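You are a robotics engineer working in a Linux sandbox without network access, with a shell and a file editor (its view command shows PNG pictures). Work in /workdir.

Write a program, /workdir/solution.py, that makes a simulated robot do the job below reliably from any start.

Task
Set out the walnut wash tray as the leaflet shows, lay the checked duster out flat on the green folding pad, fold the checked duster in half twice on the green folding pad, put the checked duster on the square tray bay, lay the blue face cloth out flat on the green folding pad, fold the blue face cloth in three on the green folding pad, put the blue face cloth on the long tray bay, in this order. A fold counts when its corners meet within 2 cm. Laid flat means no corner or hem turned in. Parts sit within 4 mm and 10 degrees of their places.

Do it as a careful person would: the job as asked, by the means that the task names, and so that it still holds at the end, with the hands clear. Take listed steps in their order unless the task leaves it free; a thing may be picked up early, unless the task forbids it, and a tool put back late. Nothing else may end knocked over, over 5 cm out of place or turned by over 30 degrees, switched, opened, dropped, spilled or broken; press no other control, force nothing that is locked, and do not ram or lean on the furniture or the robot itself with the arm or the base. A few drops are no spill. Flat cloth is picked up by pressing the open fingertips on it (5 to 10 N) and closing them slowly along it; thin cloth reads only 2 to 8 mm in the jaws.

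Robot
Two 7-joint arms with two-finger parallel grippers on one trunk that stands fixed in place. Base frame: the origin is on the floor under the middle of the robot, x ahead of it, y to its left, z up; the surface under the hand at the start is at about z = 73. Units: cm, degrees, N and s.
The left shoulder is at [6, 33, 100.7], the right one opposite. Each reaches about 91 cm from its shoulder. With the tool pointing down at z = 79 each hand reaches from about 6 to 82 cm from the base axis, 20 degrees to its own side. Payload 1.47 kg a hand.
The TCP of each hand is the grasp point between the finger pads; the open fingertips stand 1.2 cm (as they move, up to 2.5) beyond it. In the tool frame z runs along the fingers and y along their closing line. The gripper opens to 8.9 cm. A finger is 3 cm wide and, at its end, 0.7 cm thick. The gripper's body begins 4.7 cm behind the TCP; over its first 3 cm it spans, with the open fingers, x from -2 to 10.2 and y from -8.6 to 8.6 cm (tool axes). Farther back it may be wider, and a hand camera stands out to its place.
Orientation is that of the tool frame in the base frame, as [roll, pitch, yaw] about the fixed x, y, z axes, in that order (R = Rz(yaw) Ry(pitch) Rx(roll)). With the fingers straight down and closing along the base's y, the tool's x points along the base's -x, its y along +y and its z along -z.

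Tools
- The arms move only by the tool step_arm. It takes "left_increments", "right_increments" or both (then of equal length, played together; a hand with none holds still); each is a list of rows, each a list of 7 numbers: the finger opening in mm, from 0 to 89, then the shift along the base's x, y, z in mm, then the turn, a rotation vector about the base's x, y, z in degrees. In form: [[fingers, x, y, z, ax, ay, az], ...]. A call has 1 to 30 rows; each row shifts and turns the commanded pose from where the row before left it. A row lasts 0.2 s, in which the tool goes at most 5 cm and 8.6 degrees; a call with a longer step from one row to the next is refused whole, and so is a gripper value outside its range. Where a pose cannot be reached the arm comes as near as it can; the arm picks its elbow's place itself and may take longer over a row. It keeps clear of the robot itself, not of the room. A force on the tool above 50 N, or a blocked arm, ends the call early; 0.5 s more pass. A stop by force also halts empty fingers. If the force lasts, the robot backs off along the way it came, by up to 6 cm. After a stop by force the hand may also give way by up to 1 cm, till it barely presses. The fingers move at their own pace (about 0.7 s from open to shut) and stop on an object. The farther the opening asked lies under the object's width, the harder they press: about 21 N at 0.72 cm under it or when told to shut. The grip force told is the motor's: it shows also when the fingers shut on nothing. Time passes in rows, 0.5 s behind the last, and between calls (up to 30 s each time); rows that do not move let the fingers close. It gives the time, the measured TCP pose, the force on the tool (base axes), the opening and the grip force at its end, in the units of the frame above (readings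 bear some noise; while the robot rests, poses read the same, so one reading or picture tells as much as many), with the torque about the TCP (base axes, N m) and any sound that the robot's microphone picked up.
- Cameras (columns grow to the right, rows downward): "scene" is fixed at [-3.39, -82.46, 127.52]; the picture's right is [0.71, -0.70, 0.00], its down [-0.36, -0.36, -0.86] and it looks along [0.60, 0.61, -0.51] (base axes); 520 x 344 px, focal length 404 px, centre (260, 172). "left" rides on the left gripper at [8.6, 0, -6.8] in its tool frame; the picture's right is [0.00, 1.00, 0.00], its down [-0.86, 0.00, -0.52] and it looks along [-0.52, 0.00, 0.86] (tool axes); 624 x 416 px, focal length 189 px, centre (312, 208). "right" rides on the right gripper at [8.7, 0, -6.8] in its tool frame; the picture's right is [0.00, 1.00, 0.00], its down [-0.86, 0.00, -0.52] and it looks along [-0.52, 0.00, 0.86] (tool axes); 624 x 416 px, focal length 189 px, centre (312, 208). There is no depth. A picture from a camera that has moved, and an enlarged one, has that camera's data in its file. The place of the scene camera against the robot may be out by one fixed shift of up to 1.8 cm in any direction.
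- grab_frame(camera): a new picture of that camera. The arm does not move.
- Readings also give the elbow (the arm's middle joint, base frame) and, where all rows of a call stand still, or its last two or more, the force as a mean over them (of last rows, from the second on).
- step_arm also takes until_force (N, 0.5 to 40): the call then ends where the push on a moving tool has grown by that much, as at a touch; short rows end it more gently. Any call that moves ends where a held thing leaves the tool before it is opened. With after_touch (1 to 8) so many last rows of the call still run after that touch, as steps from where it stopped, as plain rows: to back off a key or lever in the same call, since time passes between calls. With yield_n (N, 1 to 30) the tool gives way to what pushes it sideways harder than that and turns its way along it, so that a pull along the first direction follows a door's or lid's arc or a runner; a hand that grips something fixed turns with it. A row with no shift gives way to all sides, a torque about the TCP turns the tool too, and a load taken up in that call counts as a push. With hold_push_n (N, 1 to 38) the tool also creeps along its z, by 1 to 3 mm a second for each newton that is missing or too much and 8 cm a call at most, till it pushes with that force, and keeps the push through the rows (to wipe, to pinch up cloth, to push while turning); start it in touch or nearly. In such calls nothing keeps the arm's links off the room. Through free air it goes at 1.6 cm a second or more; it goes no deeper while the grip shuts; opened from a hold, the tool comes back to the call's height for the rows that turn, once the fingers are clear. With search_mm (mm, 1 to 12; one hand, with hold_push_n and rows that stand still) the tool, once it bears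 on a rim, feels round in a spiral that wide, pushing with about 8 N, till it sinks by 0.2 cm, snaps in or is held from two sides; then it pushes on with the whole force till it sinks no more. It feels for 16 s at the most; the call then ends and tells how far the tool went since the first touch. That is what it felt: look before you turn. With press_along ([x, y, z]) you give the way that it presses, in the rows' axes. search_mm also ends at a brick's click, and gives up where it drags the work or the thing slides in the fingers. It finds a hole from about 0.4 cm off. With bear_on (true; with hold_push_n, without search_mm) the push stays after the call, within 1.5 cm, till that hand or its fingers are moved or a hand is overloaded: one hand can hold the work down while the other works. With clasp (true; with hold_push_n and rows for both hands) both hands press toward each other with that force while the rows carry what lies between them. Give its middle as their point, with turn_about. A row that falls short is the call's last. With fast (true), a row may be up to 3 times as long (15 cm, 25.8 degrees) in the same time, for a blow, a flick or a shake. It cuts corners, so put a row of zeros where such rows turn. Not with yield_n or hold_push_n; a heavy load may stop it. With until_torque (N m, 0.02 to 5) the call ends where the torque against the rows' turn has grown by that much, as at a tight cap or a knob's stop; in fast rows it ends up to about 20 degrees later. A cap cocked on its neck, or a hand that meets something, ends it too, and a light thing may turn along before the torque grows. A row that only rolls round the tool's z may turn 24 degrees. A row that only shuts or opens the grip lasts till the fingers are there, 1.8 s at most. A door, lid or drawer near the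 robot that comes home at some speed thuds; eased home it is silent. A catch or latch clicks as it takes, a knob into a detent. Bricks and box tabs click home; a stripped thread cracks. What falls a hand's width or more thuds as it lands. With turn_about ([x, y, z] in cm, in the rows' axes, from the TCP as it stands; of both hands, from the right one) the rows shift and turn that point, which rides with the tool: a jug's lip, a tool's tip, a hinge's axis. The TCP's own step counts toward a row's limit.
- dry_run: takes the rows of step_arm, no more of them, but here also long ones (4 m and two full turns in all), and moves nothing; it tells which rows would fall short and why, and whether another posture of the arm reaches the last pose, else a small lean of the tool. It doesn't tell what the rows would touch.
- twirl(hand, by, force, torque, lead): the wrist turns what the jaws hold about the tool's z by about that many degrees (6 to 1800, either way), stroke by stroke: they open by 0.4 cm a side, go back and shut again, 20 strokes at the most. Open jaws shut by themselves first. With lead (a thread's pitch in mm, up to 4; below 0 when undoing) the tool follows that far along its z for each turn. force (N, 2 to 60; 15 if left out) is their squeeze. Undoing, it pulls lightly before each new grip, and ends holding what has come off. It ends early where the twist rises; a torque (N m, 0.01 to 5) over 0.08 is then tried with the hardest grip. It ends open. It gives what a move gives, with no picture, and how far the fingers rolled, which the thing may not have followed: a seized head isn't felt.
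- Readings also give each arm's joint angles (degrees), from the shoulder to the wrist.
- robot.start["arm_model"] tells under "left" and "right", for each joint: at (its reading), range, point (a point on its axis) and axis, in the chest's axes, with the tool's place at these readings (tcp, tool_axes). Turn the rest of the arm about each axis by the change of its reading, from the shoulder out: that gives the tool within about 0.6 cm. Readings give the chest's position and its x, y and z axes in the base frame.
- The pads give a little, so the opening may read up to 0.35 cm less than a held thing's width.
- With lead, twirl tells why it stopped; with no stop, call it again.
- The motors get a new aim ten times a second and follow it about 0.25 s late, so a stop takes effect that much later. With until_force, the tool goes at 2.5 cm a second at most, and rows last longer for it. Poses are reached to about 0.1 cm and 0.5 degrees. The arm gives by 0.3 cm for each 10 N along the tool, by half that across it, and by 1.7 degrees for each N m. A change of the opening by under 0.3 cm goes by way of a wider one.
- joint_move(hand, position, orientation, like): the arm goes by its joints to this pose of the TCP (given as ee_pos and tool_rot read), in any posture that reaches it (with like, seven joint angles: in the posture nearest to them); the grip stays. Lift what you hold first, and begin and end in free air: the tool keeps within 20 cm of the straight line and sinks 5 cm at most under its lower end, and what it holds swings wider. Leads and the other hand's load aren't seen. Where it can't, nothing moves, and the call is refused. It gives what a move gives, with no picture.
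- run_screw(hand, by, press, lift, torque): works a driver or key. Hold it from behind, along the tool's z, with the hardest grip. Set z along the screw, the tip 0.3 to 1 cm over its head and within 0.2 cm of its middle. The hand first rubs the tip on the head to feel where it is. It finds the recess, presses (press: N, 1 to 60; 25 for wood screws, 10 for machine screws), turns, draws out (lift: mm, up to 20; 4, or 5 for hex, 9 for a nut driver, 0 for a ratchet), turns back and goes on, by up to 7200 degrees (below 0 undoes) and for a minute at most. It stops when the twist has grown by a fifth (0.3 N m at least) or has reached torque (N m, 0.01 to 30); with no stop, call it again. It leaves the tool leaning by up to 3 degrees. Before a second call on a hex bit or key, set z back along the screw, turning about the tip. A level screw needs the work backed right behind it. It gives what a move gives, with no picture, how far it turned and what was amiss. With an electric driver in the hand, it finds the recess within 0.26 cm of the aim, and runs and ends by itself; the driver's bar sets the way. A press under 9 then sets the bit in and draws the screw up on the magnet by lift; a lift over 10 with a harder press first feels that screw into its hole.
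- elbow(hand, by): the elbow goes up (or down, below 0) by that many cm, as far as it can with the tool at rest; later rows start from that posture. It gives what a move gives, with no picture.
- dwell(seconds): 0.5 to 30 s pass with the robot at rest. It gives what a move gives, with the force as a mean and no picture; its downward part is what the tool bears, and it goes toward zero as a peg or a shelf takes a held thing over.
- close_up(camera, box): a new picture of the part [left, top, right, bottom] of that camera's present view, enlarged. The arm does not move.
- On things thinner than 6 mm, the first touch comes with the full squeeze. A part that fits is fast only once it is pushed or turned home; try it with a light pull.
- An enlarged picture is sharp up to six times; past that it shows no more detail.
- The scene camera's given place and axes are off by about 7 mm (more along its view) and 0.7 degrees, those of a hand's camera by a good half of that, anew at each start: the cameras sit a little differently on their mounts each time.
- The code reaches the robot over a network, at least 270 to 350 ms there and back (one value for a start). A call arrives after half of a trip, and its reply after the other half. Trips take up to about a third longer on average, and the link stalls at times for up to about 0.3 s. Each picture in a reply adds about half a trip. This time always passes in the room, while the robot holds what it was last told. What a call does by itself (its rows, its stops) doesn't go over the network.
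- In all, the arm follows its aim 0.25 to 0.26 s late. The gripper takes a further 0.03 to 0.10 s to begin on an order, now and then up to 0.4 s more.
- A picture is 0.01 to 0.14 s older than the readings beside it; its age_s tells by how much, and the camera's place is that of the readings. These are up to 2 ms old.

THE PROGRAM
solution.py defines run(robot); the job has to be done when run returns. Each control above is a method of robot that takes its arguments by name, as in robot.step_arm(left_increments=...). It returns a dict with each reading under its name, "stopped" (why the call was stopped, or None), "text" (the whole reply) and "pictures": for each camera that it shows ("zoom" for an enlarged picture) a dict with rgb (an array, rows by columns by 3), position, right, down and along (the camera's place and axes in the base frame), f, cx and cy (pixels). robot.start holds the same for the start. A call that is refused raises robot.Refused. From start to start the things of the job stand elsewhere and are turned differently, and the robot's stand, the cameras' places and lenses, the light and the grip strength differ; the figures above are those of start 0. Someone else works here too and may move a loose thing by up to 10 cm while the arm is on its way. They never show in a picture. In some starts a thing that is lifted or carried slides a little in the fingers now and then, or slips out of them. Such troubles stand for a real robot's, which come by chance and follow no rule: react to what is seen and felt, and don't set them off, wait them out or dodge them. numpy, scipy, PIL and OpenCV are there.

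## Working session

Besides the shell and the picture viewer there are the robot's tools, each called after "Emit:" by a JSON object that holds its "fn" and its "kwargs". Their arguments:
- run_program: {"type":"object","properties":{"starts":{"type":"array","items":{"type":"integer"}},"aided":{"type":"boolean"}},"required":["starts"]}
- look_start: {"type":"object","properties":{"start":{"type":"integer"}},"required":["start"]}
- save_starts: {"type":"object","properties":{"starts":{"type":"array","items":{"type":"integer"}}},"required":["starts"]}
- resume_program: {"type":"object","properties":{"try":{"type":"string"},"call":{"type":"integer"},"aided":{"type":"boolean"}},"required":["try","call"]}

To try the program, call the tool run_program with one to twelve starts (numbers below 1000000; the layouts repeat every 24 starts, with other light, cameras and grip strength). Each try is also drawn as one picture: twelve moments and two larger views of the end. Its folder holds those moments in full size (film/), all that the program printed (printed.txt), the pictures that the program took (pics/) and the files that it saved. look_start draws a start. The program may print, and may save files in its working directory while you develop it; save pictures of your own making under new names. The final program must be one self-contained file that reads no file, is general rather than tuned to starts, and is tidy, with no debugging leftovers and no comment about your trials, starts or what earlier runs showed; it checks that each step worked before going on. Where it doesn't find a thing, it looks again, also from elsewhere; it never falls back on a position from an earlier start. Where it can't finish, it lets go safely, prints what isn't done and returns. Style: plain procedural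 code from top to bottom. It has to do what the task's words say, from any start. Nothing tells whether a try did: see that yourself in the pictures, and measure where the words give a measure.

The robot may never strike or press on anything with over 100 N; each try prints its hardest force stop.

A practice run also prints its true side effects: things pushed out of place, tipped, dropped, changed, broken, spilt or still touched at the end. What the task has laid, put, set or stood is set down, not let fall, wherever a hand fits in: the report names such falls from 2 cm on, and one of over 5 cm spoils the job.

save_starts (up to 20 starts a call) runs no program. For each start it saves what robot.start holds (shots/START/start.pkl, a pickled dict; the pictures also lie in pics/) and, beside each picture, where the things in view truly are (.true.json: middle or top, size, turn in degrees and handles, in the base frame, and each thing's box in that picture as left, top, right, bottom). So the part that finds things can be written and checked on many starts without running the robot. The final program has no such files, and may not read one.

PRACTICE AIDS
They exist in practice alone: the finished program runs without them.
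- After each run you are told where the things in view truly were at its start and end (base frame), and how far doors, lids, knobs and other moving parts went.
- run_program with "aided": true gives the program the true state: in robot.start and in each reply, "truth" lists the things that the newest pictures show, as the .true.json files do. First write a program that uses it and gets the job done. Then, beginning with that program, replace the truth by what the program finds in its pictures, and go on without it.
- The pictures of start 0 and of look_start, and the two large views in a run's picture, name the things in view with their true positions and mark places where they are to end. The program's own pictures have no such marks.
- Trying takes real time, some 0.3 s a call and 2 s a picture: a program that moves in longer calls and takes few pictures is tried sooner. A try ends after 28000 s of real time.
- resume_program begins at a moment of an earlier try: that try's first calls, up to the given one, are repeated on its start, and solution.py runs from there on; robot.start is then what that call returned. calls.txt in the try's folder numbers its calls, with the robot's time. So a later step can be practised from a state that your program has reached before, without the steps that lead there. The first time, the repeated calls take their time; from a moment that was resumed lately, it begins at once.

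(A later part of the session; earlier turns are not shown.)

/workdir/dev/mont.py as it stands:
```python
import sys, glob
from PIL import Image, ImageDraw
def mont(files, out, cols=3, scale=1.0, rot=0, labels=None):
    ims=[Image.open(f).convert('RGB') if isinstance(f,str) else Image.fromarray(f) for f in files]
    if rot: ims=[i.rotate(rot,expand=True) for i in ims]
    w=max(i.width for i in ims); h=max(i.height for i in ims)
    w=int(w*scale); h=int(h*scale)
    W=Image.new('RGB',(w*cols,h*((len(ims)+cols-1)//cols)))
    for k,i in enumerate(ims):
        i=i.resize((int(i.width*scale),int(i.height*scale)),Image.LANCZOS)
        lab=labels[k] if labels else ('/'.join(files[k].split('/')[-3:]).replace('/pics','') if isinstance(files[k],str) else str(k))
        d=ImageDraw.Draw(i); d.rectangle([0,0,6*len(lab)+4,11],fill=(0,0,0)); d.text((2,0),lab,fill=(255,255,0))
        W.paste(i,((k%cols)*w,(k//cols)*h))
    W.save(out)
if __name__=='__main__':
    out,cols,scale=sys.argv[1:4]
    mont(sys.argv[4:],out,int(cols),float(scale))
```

```bash
cd /workdir; sed -n 420,730p src/c_cloth.py; cat src/x_exp6.py
```

```text
def best_hem(cloth, line, trailing):
    """The ends and the outward normal of the straight edge that looks most like a whole hem, or None."""
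    size, best = CLOTH_SIZE[cloth], None
    for first, last in itertools.permutations(corners(line), 2):
        ends = np.array([first['point'], last['point']])
        length, way = norm(ends[1] - ends[0]), unit(ends[1] - ends[0])
        between = np.roll(line, -first['index'], 0)[:(last['index'] - first['index']) % len(line)]
        bow = np.abs(cross(between - ends[0], way)).max()
        flaw = min(first['flaw'], 4) + min(last['flaw'], 4) + bow + 0.6 * abs(length - size) + 1.5 * left_of(way) @ trailing
        if 0.65 * size < length < 1.08 * size and bow < 2.5 and min(first['flaw'], last['flaw']) < 3 and (best is None or flaw < best[0]):
            best = flaw, ends, -left_of(way)
    log('hem', best and (round(float(best[0]), 1), (best[1] - state['pad'][:2]).round().tolist()))  # DEV
    return best and best[1:]


def lay_again(cloth, line, ends, normal, face):
    """Takes the cloth up by the ends of a hem and lays it out again, with face -1 the other way up. Returns the direction of laying."""
    way = unit(ends[1] - ends[0])
    spots = [next((end + sign * way * inset for inset in np.arange(1.8, 6, 0.3)
                   if depth_in(line, end + sign * way * inset - 3.6 * normal) > 1.2), end + sign * way * 6) - BITE * normal
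             for end, sign in zip(ends, (1, -1))]
    middle, span, angle = stand_abreast(spots, 90 - 20 * np.sign(np.mean(ends, 0)[1]), 180)
    pinch(lambda height: abreast(middle, height, span, angle), 45, dict.fromkeys(HANDS, normal))
    move(abreast(middle - 2 * normal, 4, span, angle))
    if not holds_cloth(*HANDS):
        let_go(HANDS, normal)
        raise Trouble('the hem was not caught')
    move(*[abreast(hanging_place()[:2], CLOTH_SIZE[cloth] + 2, span, turned) for turned in np.linspace(angle, 90, 4)])
    log('span', span)  # DEV
    return lay_from_hem(cloth, draw_taut(), face * AHEAD * np.sign(direction(angle - 90) @ normal))


def draw_smooth(cloth, line, way):
    """Presses the fingertips on the ends of the hem that faces that way and draws the cloth along, which smooths what trails."""
    spots, normal = hem_facing(quadrangle(line), way)
    spots = [next((spot - back * normal for back in np.arange(0, 4, 0.1) if depth_in(line, spot - back * normal) > 1.9), spot)
             for spot in drawn_in(spots, 2.4)]
    middle, span, angle = stand_abreast(spots)
    approach(lambda height: abreast(middle, height, span, angle), 0)
    end = work_place() + way * (CLOTH_SIZE[cloth] / 2 - 0.6)
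    end += way * np.clip((middle - end) @ way + 3, 0, 1)
    move({**shifted(0), 'rows': 3}, {**abreast(end, 0.7, span + 0.6), 'step': 0.6}, hold_push_n=5)
    move(shifted(8 * UP))


def fits(line, length, width, slack):
    """Whether the outline is a rectangle of that size, with whole corners."""
    quad = quadrangle(line)
    sides = side_lengths(quad)
    misfit = min(abs(np.roll(sides, k) - [length, width, length, width]).max() for k in (0, 1))
    return misfit < slack and corner_gaps(line, quad).max() < slack


def lay_flat(cloth, line):
    """Works on the cloth until its outline is whole, on the pad. Returns the outline."""
    ahead, before, face, worth_drawing = AHEAD, 0, -1, []
    face = state['face']  # DEV
    for _ in range(40):
        covered, on_the_pad = area(line) / np.prod(FLAT_SIDES[cloth]), abs(line - state['pad'][:2]).max() < PAD_HALF + 0.3
        if fits(line, *FLAT_SIDES[cloth], 0.7) and covered > 0.97 and on_the_pad:
            return line
        if state['reading']['clock'] > state['limit'] + 100 * (covered < 0.92): return line  # DEV
        try:
            if worth_drawing and covered > worth_drawing.pop(0):
                ahead = -ahead
                log('SMOOTH', 'd')  # DEV
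                draw_smooth(cloth, line, ahead)
            else:
                hem = covered > max(0.53, min(before + 0.03, 0.8)) and best_hem(cloth, line, 0 * AHEAD)
                before, face, worth_drawing = covered if hem else 0, -face if hem else face, []
                log(('RELAY' if face > 0 else 'VRELAY') if hem else 'HEAP')  # DEV
                ahead = lay_again(cloth, line, *hem, face) if hem else lay_from_heap(cloth, line)
                worth_drawing = [0.86, 0.95]
        except Trouble as trouble:
            log('TROUBLE', trouble)  # DEV
            put_down_anyhow()
        line = find_cloth(cloth)
    raise Trouble('the %s would not lie flat' % cloth)


# ---------------------------------------------------------------- folding, and into the tray

def fold_line(line, ahead, share):
    """The ends of the line across the cloth that lies at this share of its length in that direction."""
    quad = quadrangle(line)
    rear, front = hem_facing(quad, -ahead)[0], hem_facing(quad, ahead)[0][::-1]
    return rear + (front - rear) * share


def drawn_in(ends, by):
    way = unit(ends[1] - ends[0])
    return ends + [by * way, -by * way]


def lift_by_line(spots, hang, prefer):
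    """Both hands pinch the cloth at the spots and lift it. Returns their middle, span and angle."""
    middle, span, angle = stand_abreast(spots, prefer)
    pinch(lambda height: abreast(middle, height, span, angle), 48)
    move({**abreast(middle, hang, span, angle), 'step': 2})
    if not holds_cloth(*HANDS):
        raise Trouble('the fold was not caught')
    return middle, span, angle


def lay_crease(pose, end, ahead, level=1.05):
    """Tips the held crease forward onto the cloth's level and slides the fingers off it. pose(place, height, lean) gives the goals."""
    down = pose(end, level, -40 * ahead)
    move({**down, 'step': 1})
    move({**with_grip(shifted(0, down), 22), 'rows': 4, 'ease': True}, {**shifted(at(3 * ahead, 3), down), 'step': 1.5},
         pose(end + 3 * ahead, 12))


def crosswise():
    """The hands' angle for a hem that runs away from the robot: the hand on the pad's side is the near one."""
    return 0 if state['pad'][1] < 0 else 180


def fold_once(cloth, line):
    """The cloth is lifted by its middle line, so that the halves hang together, and laid down with the crease ahead."""
    hang, pad = CLOTH_SIZE[cloth] / 2 - 2, state['pad']
    end = np.array([max(pad[0] - 1.5, 44), pad[1] + 2])
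    span = lift_by_line(drawn_in(fold_line(line, AHEAD, 0.5), 1.8), hang + 2, 90)[1]

    def pose(point, height, lean=(0, 0)):
        return abreast(point, height, span, 90, lean)

    move(*draw_down(pose, end, AHEAD, hang, 2))
    lay_crease(pose, end, AHEAD)


def fold_again(cloth, line):
    """The right hand turns the right end of the folded cloth over onto the left one.
    Returns False, with the end laid back, if the lower layer did not come along."""
    (ends, normal), (far_ends, far_normal) = (hem_facing(quadrangle(line), way) for way in (-LEFT, LEFT))
    last, _, last_angle = stand_abreast(far_ends - (BITE + 0.2) * far_normal, 180)
    first, _, angle = stand_abreast(ends - BITE * normal, 180)
    pinch(lambda height: abreast(first, height, 0, angle, -state['tilt'] * normal), 45, {'right': normal}, state['layers'])
    peek(['right'])  # DEV
    arc = []
    for turn in range(0, 181, 20):
        along, up = (1 - direction(turn)[0]) / 2, 0.4 * norm(last - first) * direction(turn)[1]
        arc.append({**abreast(first + along * (last - first), up + 1, 0, angle + along * (last_angle - angle)), 'step': 1.5})
    move(*arc[1:6])
    pic = picture('right')
    bare = [at(ends[0] + along * (ends[1] - ends[0]) - back * normal, CLOTH_Z) for along in np.linspace(-0.2, 1.2, 15) for back in range(8)]
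    mask = cloth_mask(pic, cloth)
    left_behind = 1 if mask is None else np.nanmean(sample(pic, mask.astype(float), bare))
    log('left behind', float(left_behind), jaws('right'))  # DEV
    view()  # DEV
    if left_behind > 0.5 or not holds_cloth('right'):
        move(*arc[4::-1], abreast(first + normal, 0.7, 0, angle))
        let_go(['right'], normal)
        return False
    move(*arc[6:])
    let_go(['right'], -normal, 30)
    return True


def book(point, height, span, closed, gap=3.5):
    """Goals for the hands as they close like a book, by that angle; point is the place of the right hand once they have."""
    bend, turn = gap * math.pi / 2, math.radians(closed)
    apart = (span - bend) * math.cos(turn) + bend * np.sinc(turn / math.pi)
    lean = max(2.9 * (15 + closed / 45 - apart), 0)
    return {h: tips(h, point + (gap + SIDE[h] * apart) / 2 * LEFT, height, OUTWARD[h] - SIDE[h] * closed, inward(h, lean)) for h in HANDS}


def fold_like_a_book(cloth, span):
    """The cloth hangs from its first crease. The hands bring its two halves face to face and lay them down one upon the other."""
    hang, pad = CLOTH_SIZE[cloth] / 2 - 2.4, state['pad']
    end = np.array([max(pad[0] - 4, 42), pad[1] - 3])
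    start = end + (hang + 4) * LEFT
    move({**book(np.array([end[0] - 5, pad[1]]), hang + 5, span, 0), 'step': 2})
    view()  # DEV
    move(*[{**book(start - (1 - closed / 90) * np.array([5, start[1] - pad[1]]), hang + 5, span, closed), 'rows': 3} for closed in range(15, 91, 15)], {'rows': 4})
    view(); peek()  # DEV
    move(*draw_down(lambda point, height: book(point, height, span, 90), end, -LEFT, hang, 2)[1:])
    view()  # DEV
    move({'right': book(end, 1.05, span, 90)['right'], 'left': book(end, 2.2, span, 90)['left'], 'step': 1})
    move({'right': goal(grip=22), 'rows': 4, 'ease': True}, {**shifted(at(-3 * LEFT, 3), ['right']), 'step': 1.5}, {'right': park('right')})
    view()  # DEV
    move({'left': tips('left', end + 1.5 * LEFT, 2.6, 180), 'step': 1})
    lay_crease(lambda point, height, lean=(0, 0): {'left': tips('left', point, height, 180, lean)}, end, -LEFT, 1.8)


def fold_in_four(cloth, line, inset, rest):
    hang, pad = CLOTH_SIZE[cloth] / 2 - 2, state['pad']
    end = np.array([max(pad[0] + 2, 44), pad[1]])
    span = lift_by_line(drawn_in(fold_line(line, AHEAD, 0.5), inset), hang + 2, 90)[1]
    if rest:
        move(*draw_down(lambda point, height: abreast(point, height, span), end, AHEAD, hang, 2), {**abreast(end, 1, span), 'step': 1}, {'rows': 3})
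        view()  # DEV
        move({**abreast(end - 7 * AHEAD, hang, span), 'step': 2})
    fold_like_a_book(cloth, span)


def fold_strip_like_a_book(cloth, line, inset):
    ends, normal = hem_facing(quadrangle(line), AHEAD)
    middle, span, angle = stand_abreast(drawn_in(ends, inset) - 2.6 * normal)
    pinch(lambda height: abreast(middle, height, span, angle), 42, dict.fromkeys(HANDS, normal))
    move({**abreast(middle - 7 * normal, 12, span, angle), 'step': 2})
    fold_like_a_book(cloth, span)


def fold_again_by_line(cloth, line, retract, inset):
    near, far = sorted(fold_line(line, LEFT, 0.5), key=lambda end: end[0])
    way = unit(far - near)
    near = near + next(d for d in np.arange(-2, 3, 0.05) if depth_in(line, near + d * way) > 0) * way
    if retract:
        yaw = heading(way) + 180
        approach(lambda height: {'right': tips('right', near + 3.5 * way, height, yaw - 90)}, 0)
        move({**shifted(0, ['right']), 'rows': 3}, {**shifted(at(retract * way, 0), ['right']), 'step': 0.3}, {'rows': 1}, hold_push_n=4)
        move(shifted(6 * UP, ['right']))
        close_up('right', at(near, PAD_Z), 5)  # DEV
        move({'right': park('right')})
    hang, pad = CLOTH_SIZE[cloth] / 2 - 2, state['pad']
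    end = np.array([max(pad[0] - 6, 38), np.clip(4, pad[1] - 2, pad[1] + 3.5)])
    middle, span, angle = stand_abreast([near + inset * way, far - 2.2 * way], 0 if end[1] > 0 else 180)
    pinch(lambda height: abreast(middle, height, span, angle, -(splay_for(span) - 4) * way), 48)
    move({**abreast(middle, 3, span, angle), 'step': 1.5})
    peek(HANDS); view()  # DEV

    def pose(point, height, lean=(0, 0)):
        return abreast(point, height, span, nearest_turn(0, angle, 180), lean)

    move({**abreast(middle, hang + 2, span, angle), 'step': 2}, *draw_down(pose, end, -LEFT, hang, 2))
    lay_crease(pose, end, -LEFT, 1.4)
    move({h: goal(place(h) + at(SIDE[h] * (place('left') - place('right'))[:2] / 2, 4), lean=(0, 0)) for h in HANDS})


def fold_in_three(cloth, line):
    """The cloth is lifted a third of the way along and that crease is laid on the far hem: three layers in one move."""
    ahead, third = LEFT if state['pad'][1] < 0 else -LEFT, CLOTH_SIZE[cloth] / 3
    middle, span, angle = lift_by_line(drawn_in(fold_line(line, ahead, 1 / 3), 1.8), third, crosswise())
    far = fold_line(line, ahead, 1).mean(0)
    ahead = unit(far - middle)
    end = far - state.get('short', 3.0) * ahead

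    def pose(point, height, lean=(0, 0)):
        return abreast(point, height, span, angle, lean)

    move({**pose(middle + (third - 1) * ahead, third - 1), 'step': 2}, {**pose(end - ahead, 3, -15 * ahead), 'step': 2})
    lay_crease(pose, end, ahead)


def bay_middle(bay):
    return placed(state['tray'], [(bay[0] + bay[1]) / 2, (bay[2] + bay[3]) / 2])


def draw_into_square_bay(cloth, line, way):
    """The right hand lifts the duster's last crease, which faces that way, and draws it over the tray's rim, the other edge trailing."""
    ends, normal = hem_facing(quadrangle(line), way)
    first, _, angle = stand_abreast(ends - BITE * normal, 180 + heading(way @ np.array([[0, 1], [-1, 0]])))
    ahead, turn = direction(state['tray'][2] - 90), 180 + state['tray'][2]
    last = bay_middle(SQUARE_BAY) + ahead * (CLOTH_SIZE[cloth] / 4 - 1.2)
    pinch(lambda height: abreast(first, height, 0, angle), 45, {'right': normal})
    pivot = first - 7 * normal
    move({**abreast(first, 4, 0, angle), 'step': 1.5},
         *[{**abreast(pivot + 8 * direction(a + 90), 4, 0, a), 'step': 1.5} for a in np.linspace(angle, turn, 7)[1:] if abs(turn - angle) > 45],
         {**abreast(last - 22 * ahead, 5.5, 0, turn), 'step': 1.5})
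    if not holds_cloth('right'):
        raise Trouble('the %s was not caught' % cloth)
    view()  # DEV
    move({**abreast(last - 2 * ahead, 5.5, 0, turn), 'step': 1.5}, {**abreast(last, 1.0, 0, turn), 'step': 1})
    let_go(['right'], ahead, 18)


def facing(middle, height, span, angle, lean, aside):
    """Goals for the hands facing each other, the right hand at that angle from the left one, which is set aside; they lean apart."""
    way = direction(angle)
    return {h: tips(h, middle - SIDE[h] * span / 2 * way + aside * (h == 'left') * left_of(way), height,
                    nearest_turn(angle + 90, 135, 180), SIDE[h] * lean * way) for h in HANDS}


def sling_into_long_bay(cloth, line):
    """The hands take the strip by its two ends and carry it sagging between them.
    If the bay is far for the left hand, that takes its end off the middle and stops as near as it can."""
    edges = {h: hem_facing(quadrangle(line), -SIDE[h] * AHEAD) for h in HANDS}
    spots = [ends.mean(0) - BITE * normal for ends, normal in edges.values()]
    middle, span, angle = np.mean(spots, 0), norm(spots[1] - spots[0]), heading(spots[1] - spots[0])
    slack, lean = 0.9 * span, 15
    for short in np.arange(0, 16, 0.3):
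        shift, aside, swing = min(short, 0.8), np.clip(short - 0.8, 0, 2.2), max(short - 3, 0)
        end, turn = bay_middle(LONG_BAY) + [-shift, shift + swing / 2], state['tray'][2] - math.degrees(swing / span)
        point, yaw, tilt, _ = facing(end, 1.2, span, turn, lean, aside)['left']
        if in_reach('left', point, np.r_[yaw, tilt]):
            break
    log('short of the bay', short, tilt)  # DEV
    pinch(lambda height: facing(middle, height, span, angle, state['tilt'], aside), 45, {h: normal for h, (_, normal) in edges.items()}, state['layers'])

    def pose(point, height, apart, heading=turn):
        return facing(point, height, apart, heading, lean, aside)

    move({**pose(middle, 0.25 * span, slack, angle), 'step': 1.2}, {**pose(middle, 16, slack, angle), 'step': 2.5})
    view()  # DEV
    if not holds_cloth(*HANDS):
        raise Trouble('the %s was not caught' % cloth)
    move(*[{**pose(middle + part * (end - middle), 16, slack, angle + part * (turn - angle)), 'step': 2.5} for part in (0.3, 0.6, 0.8, 1)])
    move({**pose(end, 0.3 * span + 1, slack), 'step': 2}, {**pose(end, 1.2, span), 'step': 1})
    view()  # DEV
    move({**with_grip(pose(end, 1.5, span + 2.4), 30), 'rows': 5, 'ease': True}, {**pose(end, 4.5, span + 4), 'step': 2})
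    move({'right': goal(place('right') + [-4, -10, 16])})
    move({'left': goal(place('left') + [0, 12, 8])}, {'left': park('left')})


LAY={0: [44.28, 13.46, 100.36, 39.15, -24.67, 106.24], 1: [42.33, 18.68, 101.1, 35.23, -60.4, 101.43], 2: [43.9, 34.62, 105.88, 40.7, -53.02, 106.68], 3: [36.87, 13.17, 107.6, 33.26, -62.38, 98.76], 4: [43.78, 15.01, 105.75, 40.8, -21.86, 107.69], 5: [47.48, 15.26, 97.05, 35.02, -60.63, 101.34], 6: [43.8, 14.95, 99.72, 45.74, -28.57, 103.9], 7: [41.11, 21.31, 105.96, 46.68, -64.76, 99.88], 8: [47.51, 27.54, 101.84, 46.99, -64.39, 105.39], 9: [49.18, 11.56, 97.78, 33.22, -62.4, 101.9], 10: [39.55, 24.02, 104.21, 54.38, -8.93, 99.73], 11: [39.86, 23.5, 103.84, 44.79, -11.66, 104.46], 12: [56.92, 31.8, 99.68, 61.31, -19.17, 97.56], 13: [49.37, 20.31, 97.17, 35.26, -60.37, 105.53], 14: [41.62, 20.23, 104.04, 44.39, -67.52, 103.49], 15: [44.69, 38.35, 101.82, 50.25, -59.56, 100.51], 16: [49.24, 33.67, 97.41, 45.59, -8.03, 102.76], 17: [42.21, 19.03, 101.82, 47.09, -28.04, 102.4], 18: [48.66, 21.99, 97.19, 47.34, -63.94, 100.98], 19: [47.95, 32.76, 102.8, 38.91, -55.88, 104.99], 20: [45.0, 10.72, 98.35, 43.37, -28.65, 102.9], 21: [42.51, 18.3, 106.47, 35.38, -60.23, 101.67], 22: [38.8, 25.25, 105.68, 59.81, -21.16, 97.55], 23: [47.71, 23.99, 97.42, 49.21, -22.22, 98.74]}
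def layout():
    v=np.array(state['robot'].start['left_ee_pos']+state['robot'].start['right_ee_pos']); return min(LAY,key=lambda k:np.linalg.norm(v-LAY[k]))
def peek(hands=('left',)):
    for h in hands: close_up(h, place(h)+2*axes(h)[:,2], 4.5)


def view(half=15):
    """test only: the scene camera's view of the low hands"""
    pic=state['robot'].start['pictures']['scene']; pic={k:np.array(v,float) for k,v in pic.items() if k in('position','right','down','along','f','cx','cy')}
    low=[place(h) for h in HANDS if state['grip'][h]<5] or [place('right')]
    p=np.mean(low,0); p[2]=(p[2]+73)/2; c=project(pic,p); r=half*pic['f']/((p-pic['position'])@pic['along']); sz=np.array([1.5*r,r]); c=np.clip(c,sz,[520,344]-sz)
    keep(state['robot'].close_up(camera='scene',box=[int(v) for v in np.r_[c-sz,c+sz]]))

def side_view(cloth,way):
    """test only: the pack's corners from above and from the side"""
    line=find_cloth(cloth); p=line.mean(0); close_up('left',at(p,74),10)
    move({'left':goal(at(p+[0,22],86),270,(0,-35),89)}); close_up('left',at(p+[0,6],74),8)
    return line
def attempt(f,*a):
    try: f(*a)
    except Exception as e:
        import traceback; log('TROUBLE', e, traceback.format_exc()[-300:].replace('\n','|')); put_down_anyhow()
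def duster(k):
    cloth=DUSTER; state['limit']=300
    line=lay_flat(cloth,find_cloth(cloth,(2,26))); log('FOLD',PLAN[k]); v=PLAN[k]; way=-LEFT
    if v[0]=='C': fold_in_four(cloth,line,v[1],v[2]); way=v[3]*1.0
    else:
        fold_once(cloth,line); line=find_cloth(cloth)
        if v[0]=='S': fold_strip_like_a_book(cloth,line,v[1]); way=v[2]*1.0
        if v[0]=='B': fold_again_by_line(cloth,line,v[1],v[2])
        if v[0]=='A': state.update(tilt=v[1],layers=4); fold_again(cloth,line)
    line=side_view(cloth,way)
    draw_into_square_bay(cloth,line,way)
    look_at(cloth,bay_middle(SQUARE_BAY),74.2,13)
def blue(k):
    cloth=FACE_CLOTH; state['limit']=state['reading']['clock']+220
    line=lay_flat(cloth,find_cloth(cloth,(14,30))); log('FOLD')
    state['short']=(3.0,2.4)[k%2]
    fold_in_three(cloth,line); line=side_view(cloth,0)
    state.update(tilt=5,layers=1)
    sling_into_long_bay(cloth,line)
    look_at(cloth,bay_middle(LONG_BAY),74.2,17)
def run(robot):
    begin(robot)
    k=STARTS.index(layout()); state['face']=(-1,1)[k%2]
    try:
        get_ready(); find_tray(); tell('ready')
        attempt(duster,k); log('BLUE'); attempt(blue,k)
    except Exception as e:
        import traceback; log(traceback.format_exc()[-500:])
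    tell('end'); pickle.dump(state['replies'],open('log.pkl','wb'))
STARTS=[1,4,10,6,12,16,9,2,3,11,15,13]
PLAN=[('C',5.5,0,-AHEAD),('C',4.5,0,-LEFT),('C',5.5,1,-LEFT),('C',6.5,1,-AHEAD),('S',5.5,-AHEAD),('S',4.5,-LEFT),('B',0,0.9),('B',0.8,1.2),('B',1.3,1.5),('A',0),('A',1.5),('A',2.5)]
```

```bash
cd /workdir; bash dev/seq.sh 019; cat dev/seq.sh; cat dev/mm.py; ls runs/019* | head -30
```

```text
1: #13(164) H M #21(672) Sd #22(756) F #28(196) #32(203) B #33(130) H T<lowest point of the> #37(159) H #48(486) R M M M T<cloth was not caught> #49(269) H #57(277) H #68(525) F #69(211) #74(201) 
10: #13(164) #14(161) H #23(491) R #24(701) Sd #25(761) Sd #26(752) V M M #27(724) F #34(197) #38(239) B #39(139) H #50(556) Sd #51(629) F #52(253) #57(227) 
11: #13(167) H #21(628) V #22(707) Sd T<in row 14 (left> #23(751) Sd #24(770) R T<hem was not caught> #25(727) V M M M T<cloth was not caught> #26(186) H #34(692) Sd #35(772) F #36(395) lb=0.2 #40(257) #44(234) B #45(138) H T<lowest point of the> #49(169) H #57(540) V #58(512) R #59(587) Sd #60(621) F #61(250) #66(229) 
12: #13(146) #14(161) H #22(669) Sd #23(770) F #24(394) #30(189) #34(200) B #35(154) H #43(472) R #44(506) V #45(610) Sd #46(615) Sd #47(624) F #48(261) #53(234) 
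13: #13(165) #14(172) H #22(613) V #23(739) Sd #24(774) Sd #25(773) R M M T<hem was not caught> #26(740) V #27(763) F M #28(395) lb=0.02 #32(207) #36(198) B #37(150) H T<corner was caught > #47(175) H #55(521) V M #56(600) Sd #57(607) F T<left hand did not> !!<run_path>.Trouble: stopped in row 2 (left hand): the arm was blocked; the commanded pose is now the measured one
15: #13(150) #14(165) H #22(658) R #23(676) Sd #24(742) Sd #25(736) V #26(762) Sd #27(775) Sd #28(779) F #29(379) lb=0.0 #33(185) #37(199) B #38(134) H #52(413) R #53(529) V #54(607) F #55(238) #60(216) 
16: #13(324) H M #21(718) Sd #22(766) F #23(382) #29(165) #33(177) B #34(144) H #45(509) V #46(614) Sd #47(630) F #48(235) #53(214) 
2: #13(162) #14(154) H #22(688) Sd #23(716) V M M #24(708) Sd #25(773) F #26(387) #31(213) #35(247) B #36(160) H T<lowest point of the> #43(186) H #54(557) Sd #55(633) F #56(255) #61(226) 
3: #13(187) #14(170) H M #22(631) R M #23(731) Sd #24(777) F #25(395) #30(247) #31(246) #35(258) B #36(134) H #44(578) Sd #45(579) R #46(589) Sd #47(600) V #48(603) Sd #49(596) F M #50(226) #55(219) 
4: #13(152) H M #23(675) Sd #24(741) Sd #25(764) V #26(738) Sd #27(728) R M M M T<cloth was not caught> #28(314) H #39(686) F #45(198) #49(247) B #50(183) H #58(428) V #59(569) Sd #60(614) Sd #61(625) R #62(579) Sd #63(633) F #64(265) #69(255) 
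6: #13(179) #14(180) H #22(660) Sd T<in row 19 (right> #23(763) F #30(202) #34(193) B #35(136) H #46(559) Sd #47(618) Sd #48(627) F #49(257) #54(231) 
9: #13(192) H #21(647) R #22(692) Sd T<right hand did not> #23(753) Sd #24(760) V #25(697) Sd #26(745) #27(743) Sd #28(769) F #29(384) #33(245) #34(244) #38(248) B #39(147) H #47(404) R #48(430) V #49(589) Sd #50(614) Sd #51(474) R #52(579) Sd #53(627) F #54(239) #59(225) 
#!/bin/bash
for d in /workdir/runs/$1_start*; do echo "${d##*start}: $(grep -E "BLUE|LOOK|MISS|RELAY|HEAP|FOLD|TROUBLE|SMOOTH|left behind|Error|Trouble:" $d/log.txt | awk '{if($3=="LOOK") printf "%s(%s) ",$2,$5; else if ($3=="TROUBLE") printf "T<%s %s %s %s> ",$5,$6,$7,$8; else if ($3=="[taut]") printf ""; else if ($3=="left") printf "lb=%s ",$5; else if ($1 ~ /^[0-9]/) printf "%s%s ",substr($3,1,1),($3=="SMOOTH"?substr($4,1,1):""); else printf "!!%s",$0}' | cut -c1-900)"; done
#!/usr/bin/env python3
"""mm.py cols scale run:idx,idx,a-b ...   (indices count the pngs of a run; negative from the end)"""
import sys,glob,os
sys.path.insert(0,'/workdir/dev')
from mont import mont
out='/workdir/dev/m.png'
if os.path.exists(out): os.remove(out)
fs=[]
for a in sys.argv[3:]:
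    if a.endswith('.png'):
        if os.path.exists(a): fs.append(a)
        continue
    run,ix=a.split(':'); r,s=run.split('/')
    F=sorted(glob.glob(f'/workdir/runs/{int(r):03d}_start{s}/pics/*.png'),key=lambda f:(int(os.path.basename(f).split('_')[0]),f))
    for i in ix.split(','):
        if '~' in i: a,b=i.split('~'); fs+=F[int(a):int(b) if b else None]
        elif -len(F)<=int(i)<len(F): fs.append(F[int(i)])
mont(fs,out,int(sys.argv[1]),float(sys.argv[2]))
runs/019_start1:
calls.txt
film
film.png
log.pkl
log.txt
pics
printed.txt
solution.py

runs/019_start10:
calls.txt
film
film.png
log.pkl
log.txt
pics
printed.txt
solution.py

runs/019_start11:
calls.txt
film
film.png
log.pkl
log.txt
pics
printed.txt
solution.py
```

```bash
cd /workdir; for s in 10 11 13 4 9; do echo "== $s"; grep -E "LOOK|TRUE|TROUBLE|BLUE" runs/019_start$s/log.txt | awk '/BLUE/{exit} {print}' | cut -c1-170 | sed 's/ K .*//' | tail -n +5 | head -16; done
```

```text
== 10
195s #23 LOOK area 491 sides [17.7, 26.0, 25.1, 21.9] gaps [0.6, 3.7, 0.3, 0.6] mid [4.4, -3.4]
195s #23 TRUE [[-7.4, -11.8, 0.1], [12.5, -10.9, 0.1], [16.8, 9.1, 1.4], [-6.9, 7.3, 0.1]] top 3.2
235s #24 LOOK area 701 sides [25.3, 27.7, 27.0, 26.1] gaps [0.4, 0.5, 0.2, 0.7] mid [-1.8, -0.2]
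235s #24 TRUE [[-14.9, -11.2, 1.2], [10.4, -14.5, 0.1], [11.6, 13.2, 0.1], [-14.6, 13.3, 0.1]] top 1.6
250s #25 LOOK area 761 sides [27.7, 28.0, 27.7, 27.1] gaps [0.8, 0.2, 0.2, 0.2] mid [0.9, 0.2]
250s #25 TRUE [[-12.5, 13.7, 1.1], [-12.4, -12.2, 0.1], [14.7, -13.9, 0.1], [14.8, 13.9, 0.1]] top 1.3
263s #26 LOOK area 752 sides [27.6, 27.3, 27.7, 26.9] gaps [0.1, 0.3, 0.2, 0.2] mid [-1.2, 0.1]
263s #26 TRUE [[-15.5, 13.6, 0.1], [-15.1, -13.1, 0.1], [12.5, -13.6, 0.1], [12.0, 14.1, 0.1]] top 1.7
308s #27 LOOK area 724 sides [25.6, 26.8, 27.7, 27.7] gaps [0.3, 0.0, 0.6, 0.7] mid [-3.0, 1.2]
308s #27 TRUE [[-15.7, 13.9, 2.1], [-16.1, -12.5, 0.7], [9.7, -12.0, 0.7], [10.3, 14.9, 0.2]] top 2.1
363s #34 LOOK area 197 sides [14.4, 13.7, 13.8, 14.3] gaps [0.2, 0.1, 0.2, 0.1] mid [-4.8, 2.4]
363s #34 TRUE [[-11.1, 9.3, 0.6], [-11.3, -4.5, 0.7], [2.1, -4.6, 0.6], [2.2, 9.1, 0.2]] top 2.9
391s #38 LOOK area 239 sides [25.4, 24.0, 11.4, 12.2] gaps [0.3, 9.8, 0.2, 0.4] mid [-6.0, -26.9]
391s #38 TRUE [[-14.7, -23.2, 0.9], [-9.2, -36.6, 0.9], [3.0, -24.8, 1.9], [-6.0, -15.4, 0.1]] top 3.1
== 11
191s #22 LOOK area 707 sides [25.9, 24.8, 28.4, 27.3] gaps [0.5, 0.9, 0.4, 0.3] mid [4.6, 1.6]
191s #22 TRUE [[-7.7, -11.7, 1.1], [15.7, -13.0, 1.0], [17.8, 13.8, 1.6], [-9.0, 15.3, 0.8]] top 2.1
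200s #22 TROUBLE stopped in row 14 (left hand): the arm was blocked; the commanded pose is now the measured one
208s #23 LOOK area 751 sides [28.3, 27.8, 26.9, 26.7] gaps [0.0, 0.5, 0.4, 0.6] mid [1.5, -0.6]
208s #23 TRUE [[-13.4, -13.3, 1.1], [14.0, -14.8, 0.1], [14.9, 12.4, 1.7], [-12.0, 12.3, 0.8]] top 1.7
221s #24 LOOK area 770 sides [27.9, 27.8, 27.9, 27.4] gaps [0.1, 0.2, 0.3, 0.0] mid [3.6, -0.2]
221s #24 TRUE [[-10.1, 13.5, 0.7], [-10.5, -13.6, 1.1], [17.0, -14.2, 0.1], [17.2, 13.4, 1.1]] top 1.2
237s #24 TROUBLE the hem was not caught
245s #25 LOOK area 727 sides [28.4, 27.5, 26.7, 25.6] gaps [0.2, 0.5, 1.1, 0.1] mid [3.6, -0.7]
245s #25 TRUE [[-9.6, 11.7, 1.2], [-10.5, -13.6, 1.1], [17.0, -14.2, 0.1], [16.3, 11.8, 1.3]] top 1.8
271s #25 TROUBLE the cloth was not caught
288s #26 LOOK area 186 sides [9.6, 23.7, 15.1, 14.1] gaps [2.2, 1.3, 2.1, 0.6] mid [-3.0, -2.2]
288s #26 TRUE [[-11.5, -3.4, 0.1], [-8.3, -9.0, 1.8], [10.2, -0.2, 0.8], [-3.3, 4.1, 1.8]] top 7.0
385s #34 LOOK area 692 sides [27.9, 27.6, 22.6, 27.6] gaps [0.4, 0.5, 0.0, 0.6] mid [4.6, 1.8]
385s #34 TRUE [[-10.2, -8.6, 1.1], [16.2, -13.6, 1.2], [18.4, 12.7, 0.1], [-4.2, 18.2, -0.1]] top 3.5
401s #35 LOOK area 772 sides [28.0, 27.8, 27.5, 27.8] gaps [0.1, 0.2, 0.1, 0.2] mid [0.3, 0.4]
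== 13
162s #22 LOOK area 613 sides [26.5, 27.9, 21.7, 23.3] gaps [0.6, 0.5, 0.7, 0.1] mid [4.4, 0.2]
162s #22 TRUE [[-10.4, -9.7, 0.1], [15.2, -14.1, 0.8], [16.1, 13.1, 0.1], [-6.6, 12.3, 0.2]] top 3.7
196s #23 LOOK area 739 sides [26.3, 27.0, 27.7, 27.6] gaps [0.3, 0.3, 0.2, 0.5] mid [2.4, -0.5]
196s #23 TRUE [[-11.7, -13.8, 0.1], [14.4, -14.2, 0.1], [16.6, 12.2, 1.7], [-10.1, 13.6, 0.1]] top 1.7
210s #24 LOOK area 774 sides [28.0, 27.5, 27.9, 28.0] gaps [0.4, 0.0, 0.9, 0.0] mid [-1.0, 0.0]
210s #24 TRUE [[-14.8, 13.8, 0.1], [-14.9, -14.0, 0.1], [11.2, -13.8, 0.1], [12.8, 13.9, 0.4]] top 1.0
224s #25 LOOK area 773 sides [27.7, 27.8, 27.9, 27.8] gaps [0.2, 0.8, 0.1, 0.4] mid [1.6, -0.0]
224s #25 TRUE [[-11.9, 13.8, 0.1], [-12.3, -13.8, 0.1], [15.5, -12.2, 0.1], [15.7, 13.7, 0.4]] top 1.0
255s #25 TROUBLE the hem was not caught
264s #26 LOOK area 740 sides [25.4, 27.9, 28.2, 27.5] gaps [0.7, 0.2, 1.1, 0.3] mid [1.6, -0.3]
264s #26 TRUE [[-11.9, 11.4, 0.1], [-12.6, -13.2, 0.1], [15.4, -12.2, 0.1], [15.1, 14.0, 0.3]] top 2.0
304s #27 LOOK area 763 sides [28.1, 27.4, 27.4, 27.7] gaps [0.2, 0.4, 0.1, 0.6] mid [3.2, 0.5]
304s #27 TRUE [[-10.2, 13.9, 0.1], [-10.5, -13.5, 0.1], [16.0, -13.2, 1.8], [15.7, 13.4, 2.2]] top 2.2
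346s #28 LOOK area 395 sides [27.9, 13.6, 27.6, 14.8] gaps [0.9, 0.5, 0.1, 0.5] mid [-7.8, 1.8]
346s #28 TRUE [[-15.6, 14.7, 0.1], [-13.4, -11.5, 1.2], [0.3, -11.4, 0.5], [-0.1, 14.9, 0.3]] top 2.0
374s #32 LOOK area 207 sides [13.8, 13.2, 15.7, 15.6] gaps [0.3, 0.2, 0.6, 1.9] mid [-8.1, 9.2]
== 4
236s #24 LOOK area 741 sides [27.7, 26.8, 27.6, 27.1] gaps [1.5, 0.7, 0.3, 0.3] mid [-0.7, 2.1]
236s #24 TRUE [[-14.2, 14.0, 0.1], [-12.3, -12.4, 0.1], [13.9, -9.6, 1.1], [10.8, 17.5, 0.1]] top 1.3
251s #25 LOOK area 764 sides [27.4, 27.7, 27.8, 27.8] gaps [1.2, 0.3, 0.1, 0.0] mid [1.6, 0.7]
251s #25 TRUE [[-11.7, 13.3, 0.1], [-12.0, -12.6, 0.1], [15.3, -12.8, 1.1], [15.4, 14.5, 0.1]] top 1.4
281s #26 LOOK area 738 sides [27.8, 27.9, 27.3, 26.1] gaps [0.9, 0.6, 0.9, 1.1] mid [-3.0, -0.7]
281s #26 TRUE [[-15.0, 12.9, 0.1], [-15.3, -13.9, 0.4], [10.3, -14.2, 0.1], [9.2, 12.6, 1.6]] top 1.7
295s #27 LOOK area 728 sides [27.3, 27.5, 26.7, 26.7] gaps [0.5, 1.3, 0.6, 0.5] mid [5.0, 3.8]
295s #27 TRUE [[-7.8, 17.6, 0.2], [-6.7, -10.0, 0.5], [19.1, -8.8, -0.2], [15.8, 18.0, 0.4]] top 2.0
318s #27 TROUBLE the cloth was not caught
333s #28 LOOK area 314 sides [12.5, 18.2, 26.7, 17.5] gaps [0.9, 0.2, 1.9, 1.5] mid [-3.1, -4.1]
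333s #28 TRUE [[-9.4, -10.8, 0.8], [1.1, -12.3, 1.7], [9.4, 1.9, 1.2], [-12.0, 5.8, 1.8]] top 5.5
458s #39 LOOK area 686 sides [27.0, 27.0, 26.3, 24.9] gaps [1.2, 0.8, 0.4, 0.6] mid [2.9, 0.4]
458s #39 TRUE [[-9.8, -8.7, 2.6], [14.8, -13.6, 1.7], [16.8, 13.0, 1.1], [-8.9, 14.2, 0.2]] top 3.2
505s #45 LOOK area 198 sides [13.8, 14.1, 14.3, 14.8] gaps [0.8, 0.6, 1.6, 0.5] mid [-3.8, 3.1]
505s #45 TRUE [[-11.8, -1.6, 0.1], [-0.0, -5.4, 0.1], [2.7, 8.6, 1.2], [-7.9, 11.4, 1.9]] top 4.3
534s #49 LOOK area 247 sides [16.2, 11.9, 22.9, 16.6] gaps [1.5, 0.2, 1.8, 4.0] mid [-6.5, -27.5]
== 9
200s #22 LOOK area 692 sides [27.5, 24.8, 27.6, 26.0] gaps [0.4, 0.4, 1.7, 0.2] mid [5.6, -2.1]
200s #22 TRUE [[-8.7, 9.5, 0.1], [-4.7, -17.0, 1.4], [17.6, -12.8, 1.1], [16.2, 13.8, 0.1]] top 1.9
212s #22 TROUBLE the right hand did not get there
219s #23 LOOK area 753 sides [28.1, 27.3, 27.1, 27.7] gaps [0.4, 0.1, 1.8, 0.2] mid [1.1, 0.0]
219s #23 TRUE [[-13.1, 13.4, 0.1], [-11.9, -14.2, 0.7], [14.9, -10.8, 0.1], [14.6, 13.8, 0.1]] top 1.5
233s #24 LOOK area 760 sides [27.7, 27.5, 27.4, 27.7] gaps [0.4, 0.1, 0.9, 0.1] mid [3.2, 0.0]
233s #24 TRUE [[-10.5, 13.7, 0.1], [-10.1, -13.9, 0.6], [15.8, -13.2, 1.1], [16.9, 14.0, 0.1]] top 1.1
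270s #25 LOOK area 697 sides [25.0, 24.7, 28.6, 27.2] gaps [0.8, 0.6, 0.6, 0.7] mid [4.9, 1.1]
270s #25 TRUE [[-6.6, -12.2, 1.2], [16.4, -13.6, 1.0], [17.6, 13.5, 1.8], [-8.8, 14.5, 0.5]] top 3.0
284s #26 LOOK area 745 sides [27.8, 26.9, 27.1, 27.5] gaps [0.3, 0.3, 0.5, 0.6] mid [-4.6, -6.9]
284s #26 TRUE [[-19.9, 5.2, 0.0], [-16.6, -19.5, 1.9], [10.0, -18.9, -0.2], [6.8, 8.0, 1.7]] top 3.4
286s #27 LOOK area 743 sides [27.3, 26.9, 27.3, 27.7] gaps [0.3, 0.6, 0.6, 0.4] mid [-4.6, -6.8]
286s #27 TRUE [[-19.9, 5.2, 0.0], [-16.6, -19.5, 1.9], [10.0, -18.9, -0.2], [6.8, 8.0, 1.7]] top 3.4
302s #28 LOOK area 769 sides [27.5, 27.8, 27.9, 27.7] gaps [0.2, 0.2, 0.2, 0.1] mid [2.7, -0.7]
302s #28 TRUE [[-10.8, 13.3, 0.6], [-10.9, -13.7, 2.0], [15.8, -14.7, 0.1], [16.2, 12.9, 1.4]] top 2.0
333s #29 LOOK area 384 sides [28.3, 13.8, 27.8, 13.5] gaps [0.1, 0.4, 0.3, 0.1] mid [-1.8, 1.8]
```

```bash
cd /workdir; python3 dev/mm.py 4 0.6 19/10:24,25 19/11:22,23 19/13:23,24 19/4:23,24 19/9:22,23 19/15:23,24
```

```text
(no output)
```

View /workdir/dev/m.png

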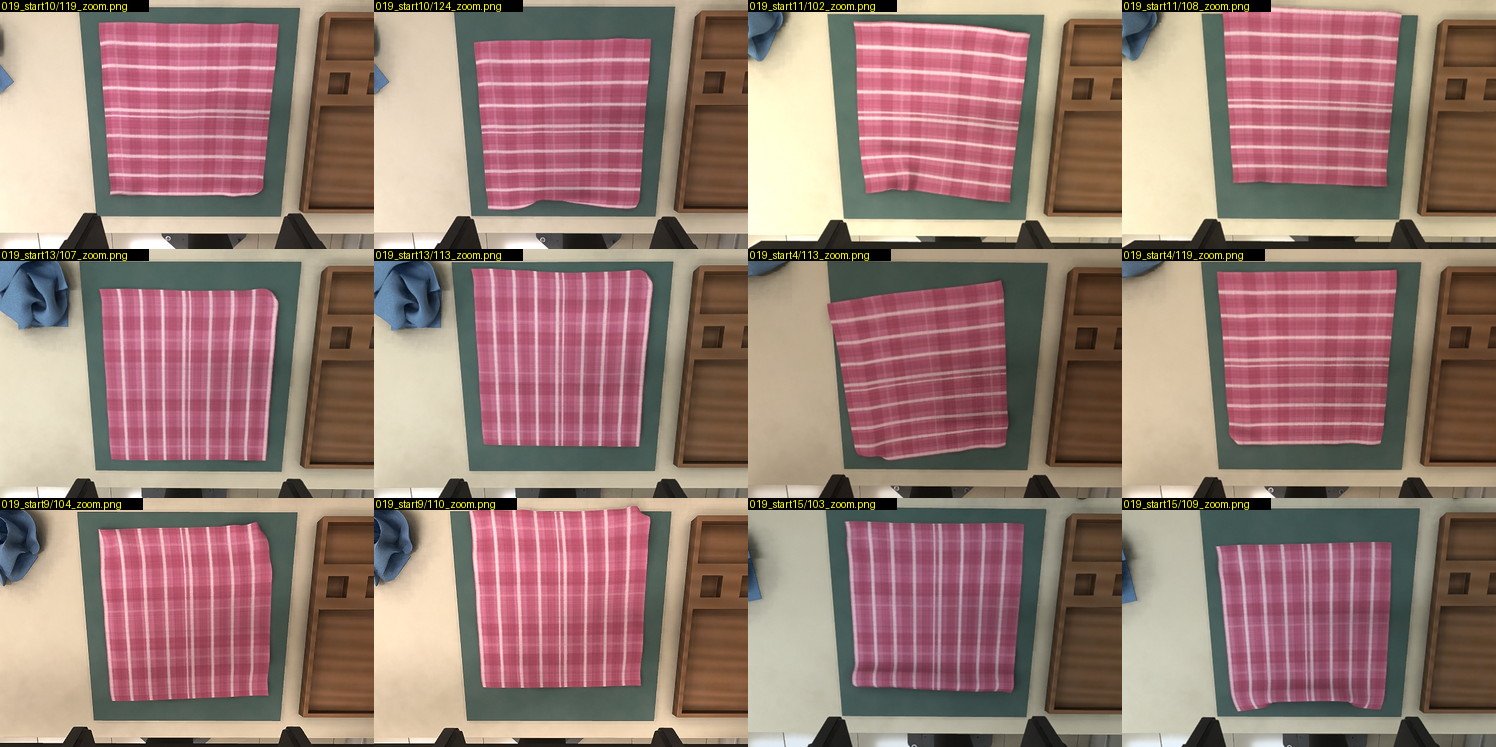

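```bash
cd /workdir; for s in 10 11 13 4 2 3; do echo "== $s"; grep -vE "TRUE|mount|tray|tip|took|apex" runs/019_start$s/log.txt | awk '/BLUE/{exit} {print}' | sed 's/ K .*//' | grep -B4 -A3 "MISS" | cut -c1-200 | tail -n 22; done
```

```text
== 10
263s #26 LOOK area 752 sides [27.6, 27.3, 27.7, 26.9] gaps [0.1, 0.3, 0.2, 0.2] mid [-1.2, 0.1]
263s #26 hem (1.3, [[13.0, -14.0], [12.0, 14.0]])
263s #26 VRELAY
272s #26 [pinched] rt=751 L[54.39, 21.0, 75.91] w0.0 R[55.21, -3.23, 75.89] w0.0
272s #26 MISS ['left', 'right']
278s #26 [pinched] rt=768 L[54.43, 20.69, 75.93] w0.23 R[55.18, -3.1, 75.88] w0.0
278s #26 MISS ['right']
285s #26 [pinched] rt=793 L[54.43, 20.69, 75.96] w0.23 R[55.11, -3.34, 75.92] w0.22
290s #26 span 24.32
292s #26 [taut] rt=815 L[42.14, 21.11, 105.81] w0.23 R[41.96, -3.9, 105.99] w0.22
== 11
245s #25 LOOK area 727 sides [28.4, 27.5, 26.7, 25.6] gaps [0.2, 0.5, 1.1, 0.1] mid [3.6, -0.7]
245s #25 hem (1.8, [[-11.0, -14.0], [17.0, -14.0]])
245s #25 VRELAY
256s #25 [pinched] rt=640 L[31.99, -2.95, 76.04] w0.25 R[56.15, -2.82, 75.89] w0.03
256s #25 MISS ['right']
263s #25 [pinched] rt=662 L[31.98, -2.92, 76.08] w0.18 R[56.05, -2.93, 75.91] w0.01
263s #25 MISS ['right']
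270s #25 [pinched] rt=683 L[31.94, -2.91, 76.1] w0.18 R[56.19, -2.89, 75.89] w0.0
270s #25 MISS ['right']
271s #25 TROUBLE the cloth was not caught
288s #26 LOOK area 186 sides [9.6, 23.7, 15.1, 14.1] gaps [2.2, 1.3, 2.1, 0.6] mid [-3.0, -2.2]
288s #26 HEAP
== 13
224s #25 LOOK area 773 sides [27.7, 27.8, 27.9, 27.8] gaps [0.2, 0.8, 0.1, 0.4] mid [1.6, -0.0]
224s #25 hem (1.5, [[16.0, 14.0], [-12.0, 14.0]])
224s #25 RELAY
236s #25 [pinched] rt=685 L[64.86, 9.67, 75.9] w0.16 R[40.29, 9.71, 75.9] w0.01
236s #25 MISS ['right']
238s #25 early row 2 (row 2: the arm would meet the other arm; short by 1.3 cm and 0.0 degrees)
243s #25 [pinched] rt=709 L[64.86, 9.61, 75.91] w0.16 R[40.34, 9.83, 75.92] w0.0
243s #25 MISS ['right']
245s #25 early row 2 (row 2: the arm would meet the other arm; short by 1.2 cm and 0.0 degrees)
250s #25 [pinched] rt=733 L[64.85, 9.61, 75.95] w0.16 R[40.38, 9.6, 75.94] w0.25
255s #25 TROUBLE the hem was not caught
--
285s #26 [taut] rt=810 L[42.25, 10.48, 105.77] w0.19 R[41.89, -13.61, 105.84] w0.25
304s #27 LOOK area 763 sides [28.1, 27.4, 27.4, 27.7] gaps [0.2, 0.4, 0.1, 0.6] mid [3.2, 0.5]
304s #27 FOLD ('A', 2.5)
315s #27 [pinched] rt=891 L[53.59, 11.05, 75.9] w0.0 R[53.98, -13.01, 75.95] w0.24
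315s #27 MISS ['left']
328s #27 [pinched] rt=936 L[53.49, 11.09, 75.98] w0.74 R[53.96, -13.01, 75.98] w0.24
346s #28 LOOK area 395 sides [27.9, 13.6, 27.6, 14.8] gaps [0.9, 0.5, 0.1, 0.5] mid [-7.8, 1.8]
357s #28 [pinched] rt=1021 L[40.0, 31.59, 103.88] w8.88 R[43.8, -10.14, 75.97] w0.28
== 4
66s #13 LOOK area 152 sides [13.7, 15.8, 15.7, 9.3] gaps [1.0, 0.9, 1.7, 1.5] mid [-6.1, 32.4]
66s #13 HEAP
75s #13 [pinched] rt=114 L[35.53, 24.64, 75.47] w0.31 R[40.04, -34.37, 103.85] w8.86
141s #20 [pinched] rt=360 L[33.67, 14.46, 76.63] w0.15 R[47.33, 2.22, 75.98] w0.01
141s #20 MISS ['right']
154s #20 [pinched] rt=406 L[33.67, 14.46, 76.63] w0.15 R[47.65, 2.56, 76.09] w0.63
172s #21 [pinched] rt=470 L[33.67, 14.46, 76.62] w0.15 R[36.84, -13.06, 76.01] w0.56
180s #21 [taut] rt=503 L[42.09, 15.27, 109.78] w0.15 R[41.89, -18.54, 109.98] w0.35
--
295s #27 LOOK area 728 sides [27.3, 27.5, 26.7, 26.7] gaps [0.5, 1.3, 0.6, 0.5] mid [5.0, 3.8]
295s #27 hem (3.3, [[19.0, -9.0], [18.0, 18.0]])
295s #27 RELAY
304s #27 [pinched] rt=842 L[60.43, 15.01, 75.94] w0.58 R[61.38, -8.5, 75.91] w0.0
304s #27 MISS ['right']
310s #27 [pinched] rt=864 L[60.4, 15.01, 75.94] w0.57 R[61.33, -8.64, 75.88] w0.01
310s #27 MISS ['right']
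316s #27 [pinched] rt=886 L[60.4, 15.02, 75.96] w0.16 R[61.14, -8.46, 75.9] w0.02
316s #27 MISS ['right']
318s #27 TROUBLE the cloth was not caught
333s #28 LOOK area 314 sides [12.5, 18.2, 26.7, 17.5] gaps [0.9, 0.2, 1.9, 1.5] mid [-3.1, -4.1]
333s #28 HEAP
== 2
176s #23 LOOK area 716 sides [27.1, 28.2, 24.5, 26.8] gaps [0.2, 0.3, 0.6, 0.2] mid [2.0, 0.0]
176s #23 hem (1.9, [[-13.0, -13.0], [14.0, -14.0]])
176s #23 VRELAY
186s #23 [pinched] rt=482 L[29.21, -1.73, 75.91] w0.02 R[53.3, -2.18, 75.9] w0.26
186s #23 MISS ['left']
193s #23 [pinched] rt=504 L[29.16, -1.84, 75.89] w0.0 R[53.31, -2.18, 75.9] w0.26
193s #23 MISS ['left']
200s #23 [pinched] rt=525 L[29.06, -1.62, 75.93] w0.17 R[53.31, -2.18, 75.9] w0.26
207s #23 span 24.28
209s #23 [taut] rt=558 L[37.48, 21.17, 105.71] w0.17 R[37.31, -3.73, 105.96] w0.26
== 3
66s #14 LOOK area 170 sides [16.0, 18.9, 16.0, 18.9] gaps [10.2, 1.3, 0.6, 2.1] mid [-12.8, 21.3]
66s #14 HEAP
74s #14 [pinched] rt=105 L[29.31, 8.6, 76.15] w0.94 R[40.09, -39.34, 103.93] w8.83
133s #21 [pinched] rt=306 L[33.64, 9.25, 76.55] w0.17 R[45.67, -1.57, 75.88] w0.01
133s #21 MISS ['right']
140s #21 [pinched] rt=330 L[33.64, 9.25, 76.56] w0.17 R[45.66, -1.87, 75.91] w0.22
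147s #21 [taut] rt=365 L[41.98, 5.5, 109.88] w0.17 R[41.9, -18.21, 109.92] w0.22
163s #22 LOOK area 631 sides [27.9, 27.1, 22.4, 23.8] gaps [2.1, 1.1, 0.4, 0.8] mid [2.4, -1.8]
163s #22 hem (5.4, [[-10.0, -15.0], [17.0, -14.0]])
163s #22 RELAY
174s #22 [pinched] rt=429 L[37.0, -18.43, 75.89] w0.0 R[60.1, -17.88, 75.95] w0.1
174s #22 MISS ['left']
180s #22 [pinched] rt=448 L[37.35, -17.95, 75.88] w0.26 R[60.09, -17.88, 75.95] w0.1
188s #22 span 22.9
189s #22 [taut] rt=480 L[41.99, 5.33, 105.73] w0.26 R[41.77, -18.27, 105.83] w0.1
```

```bash
cd /workdir; python3 dev/mm.py 5 0.48 19/12:23~34 19/16:22~33
```

```text
(no output)
```

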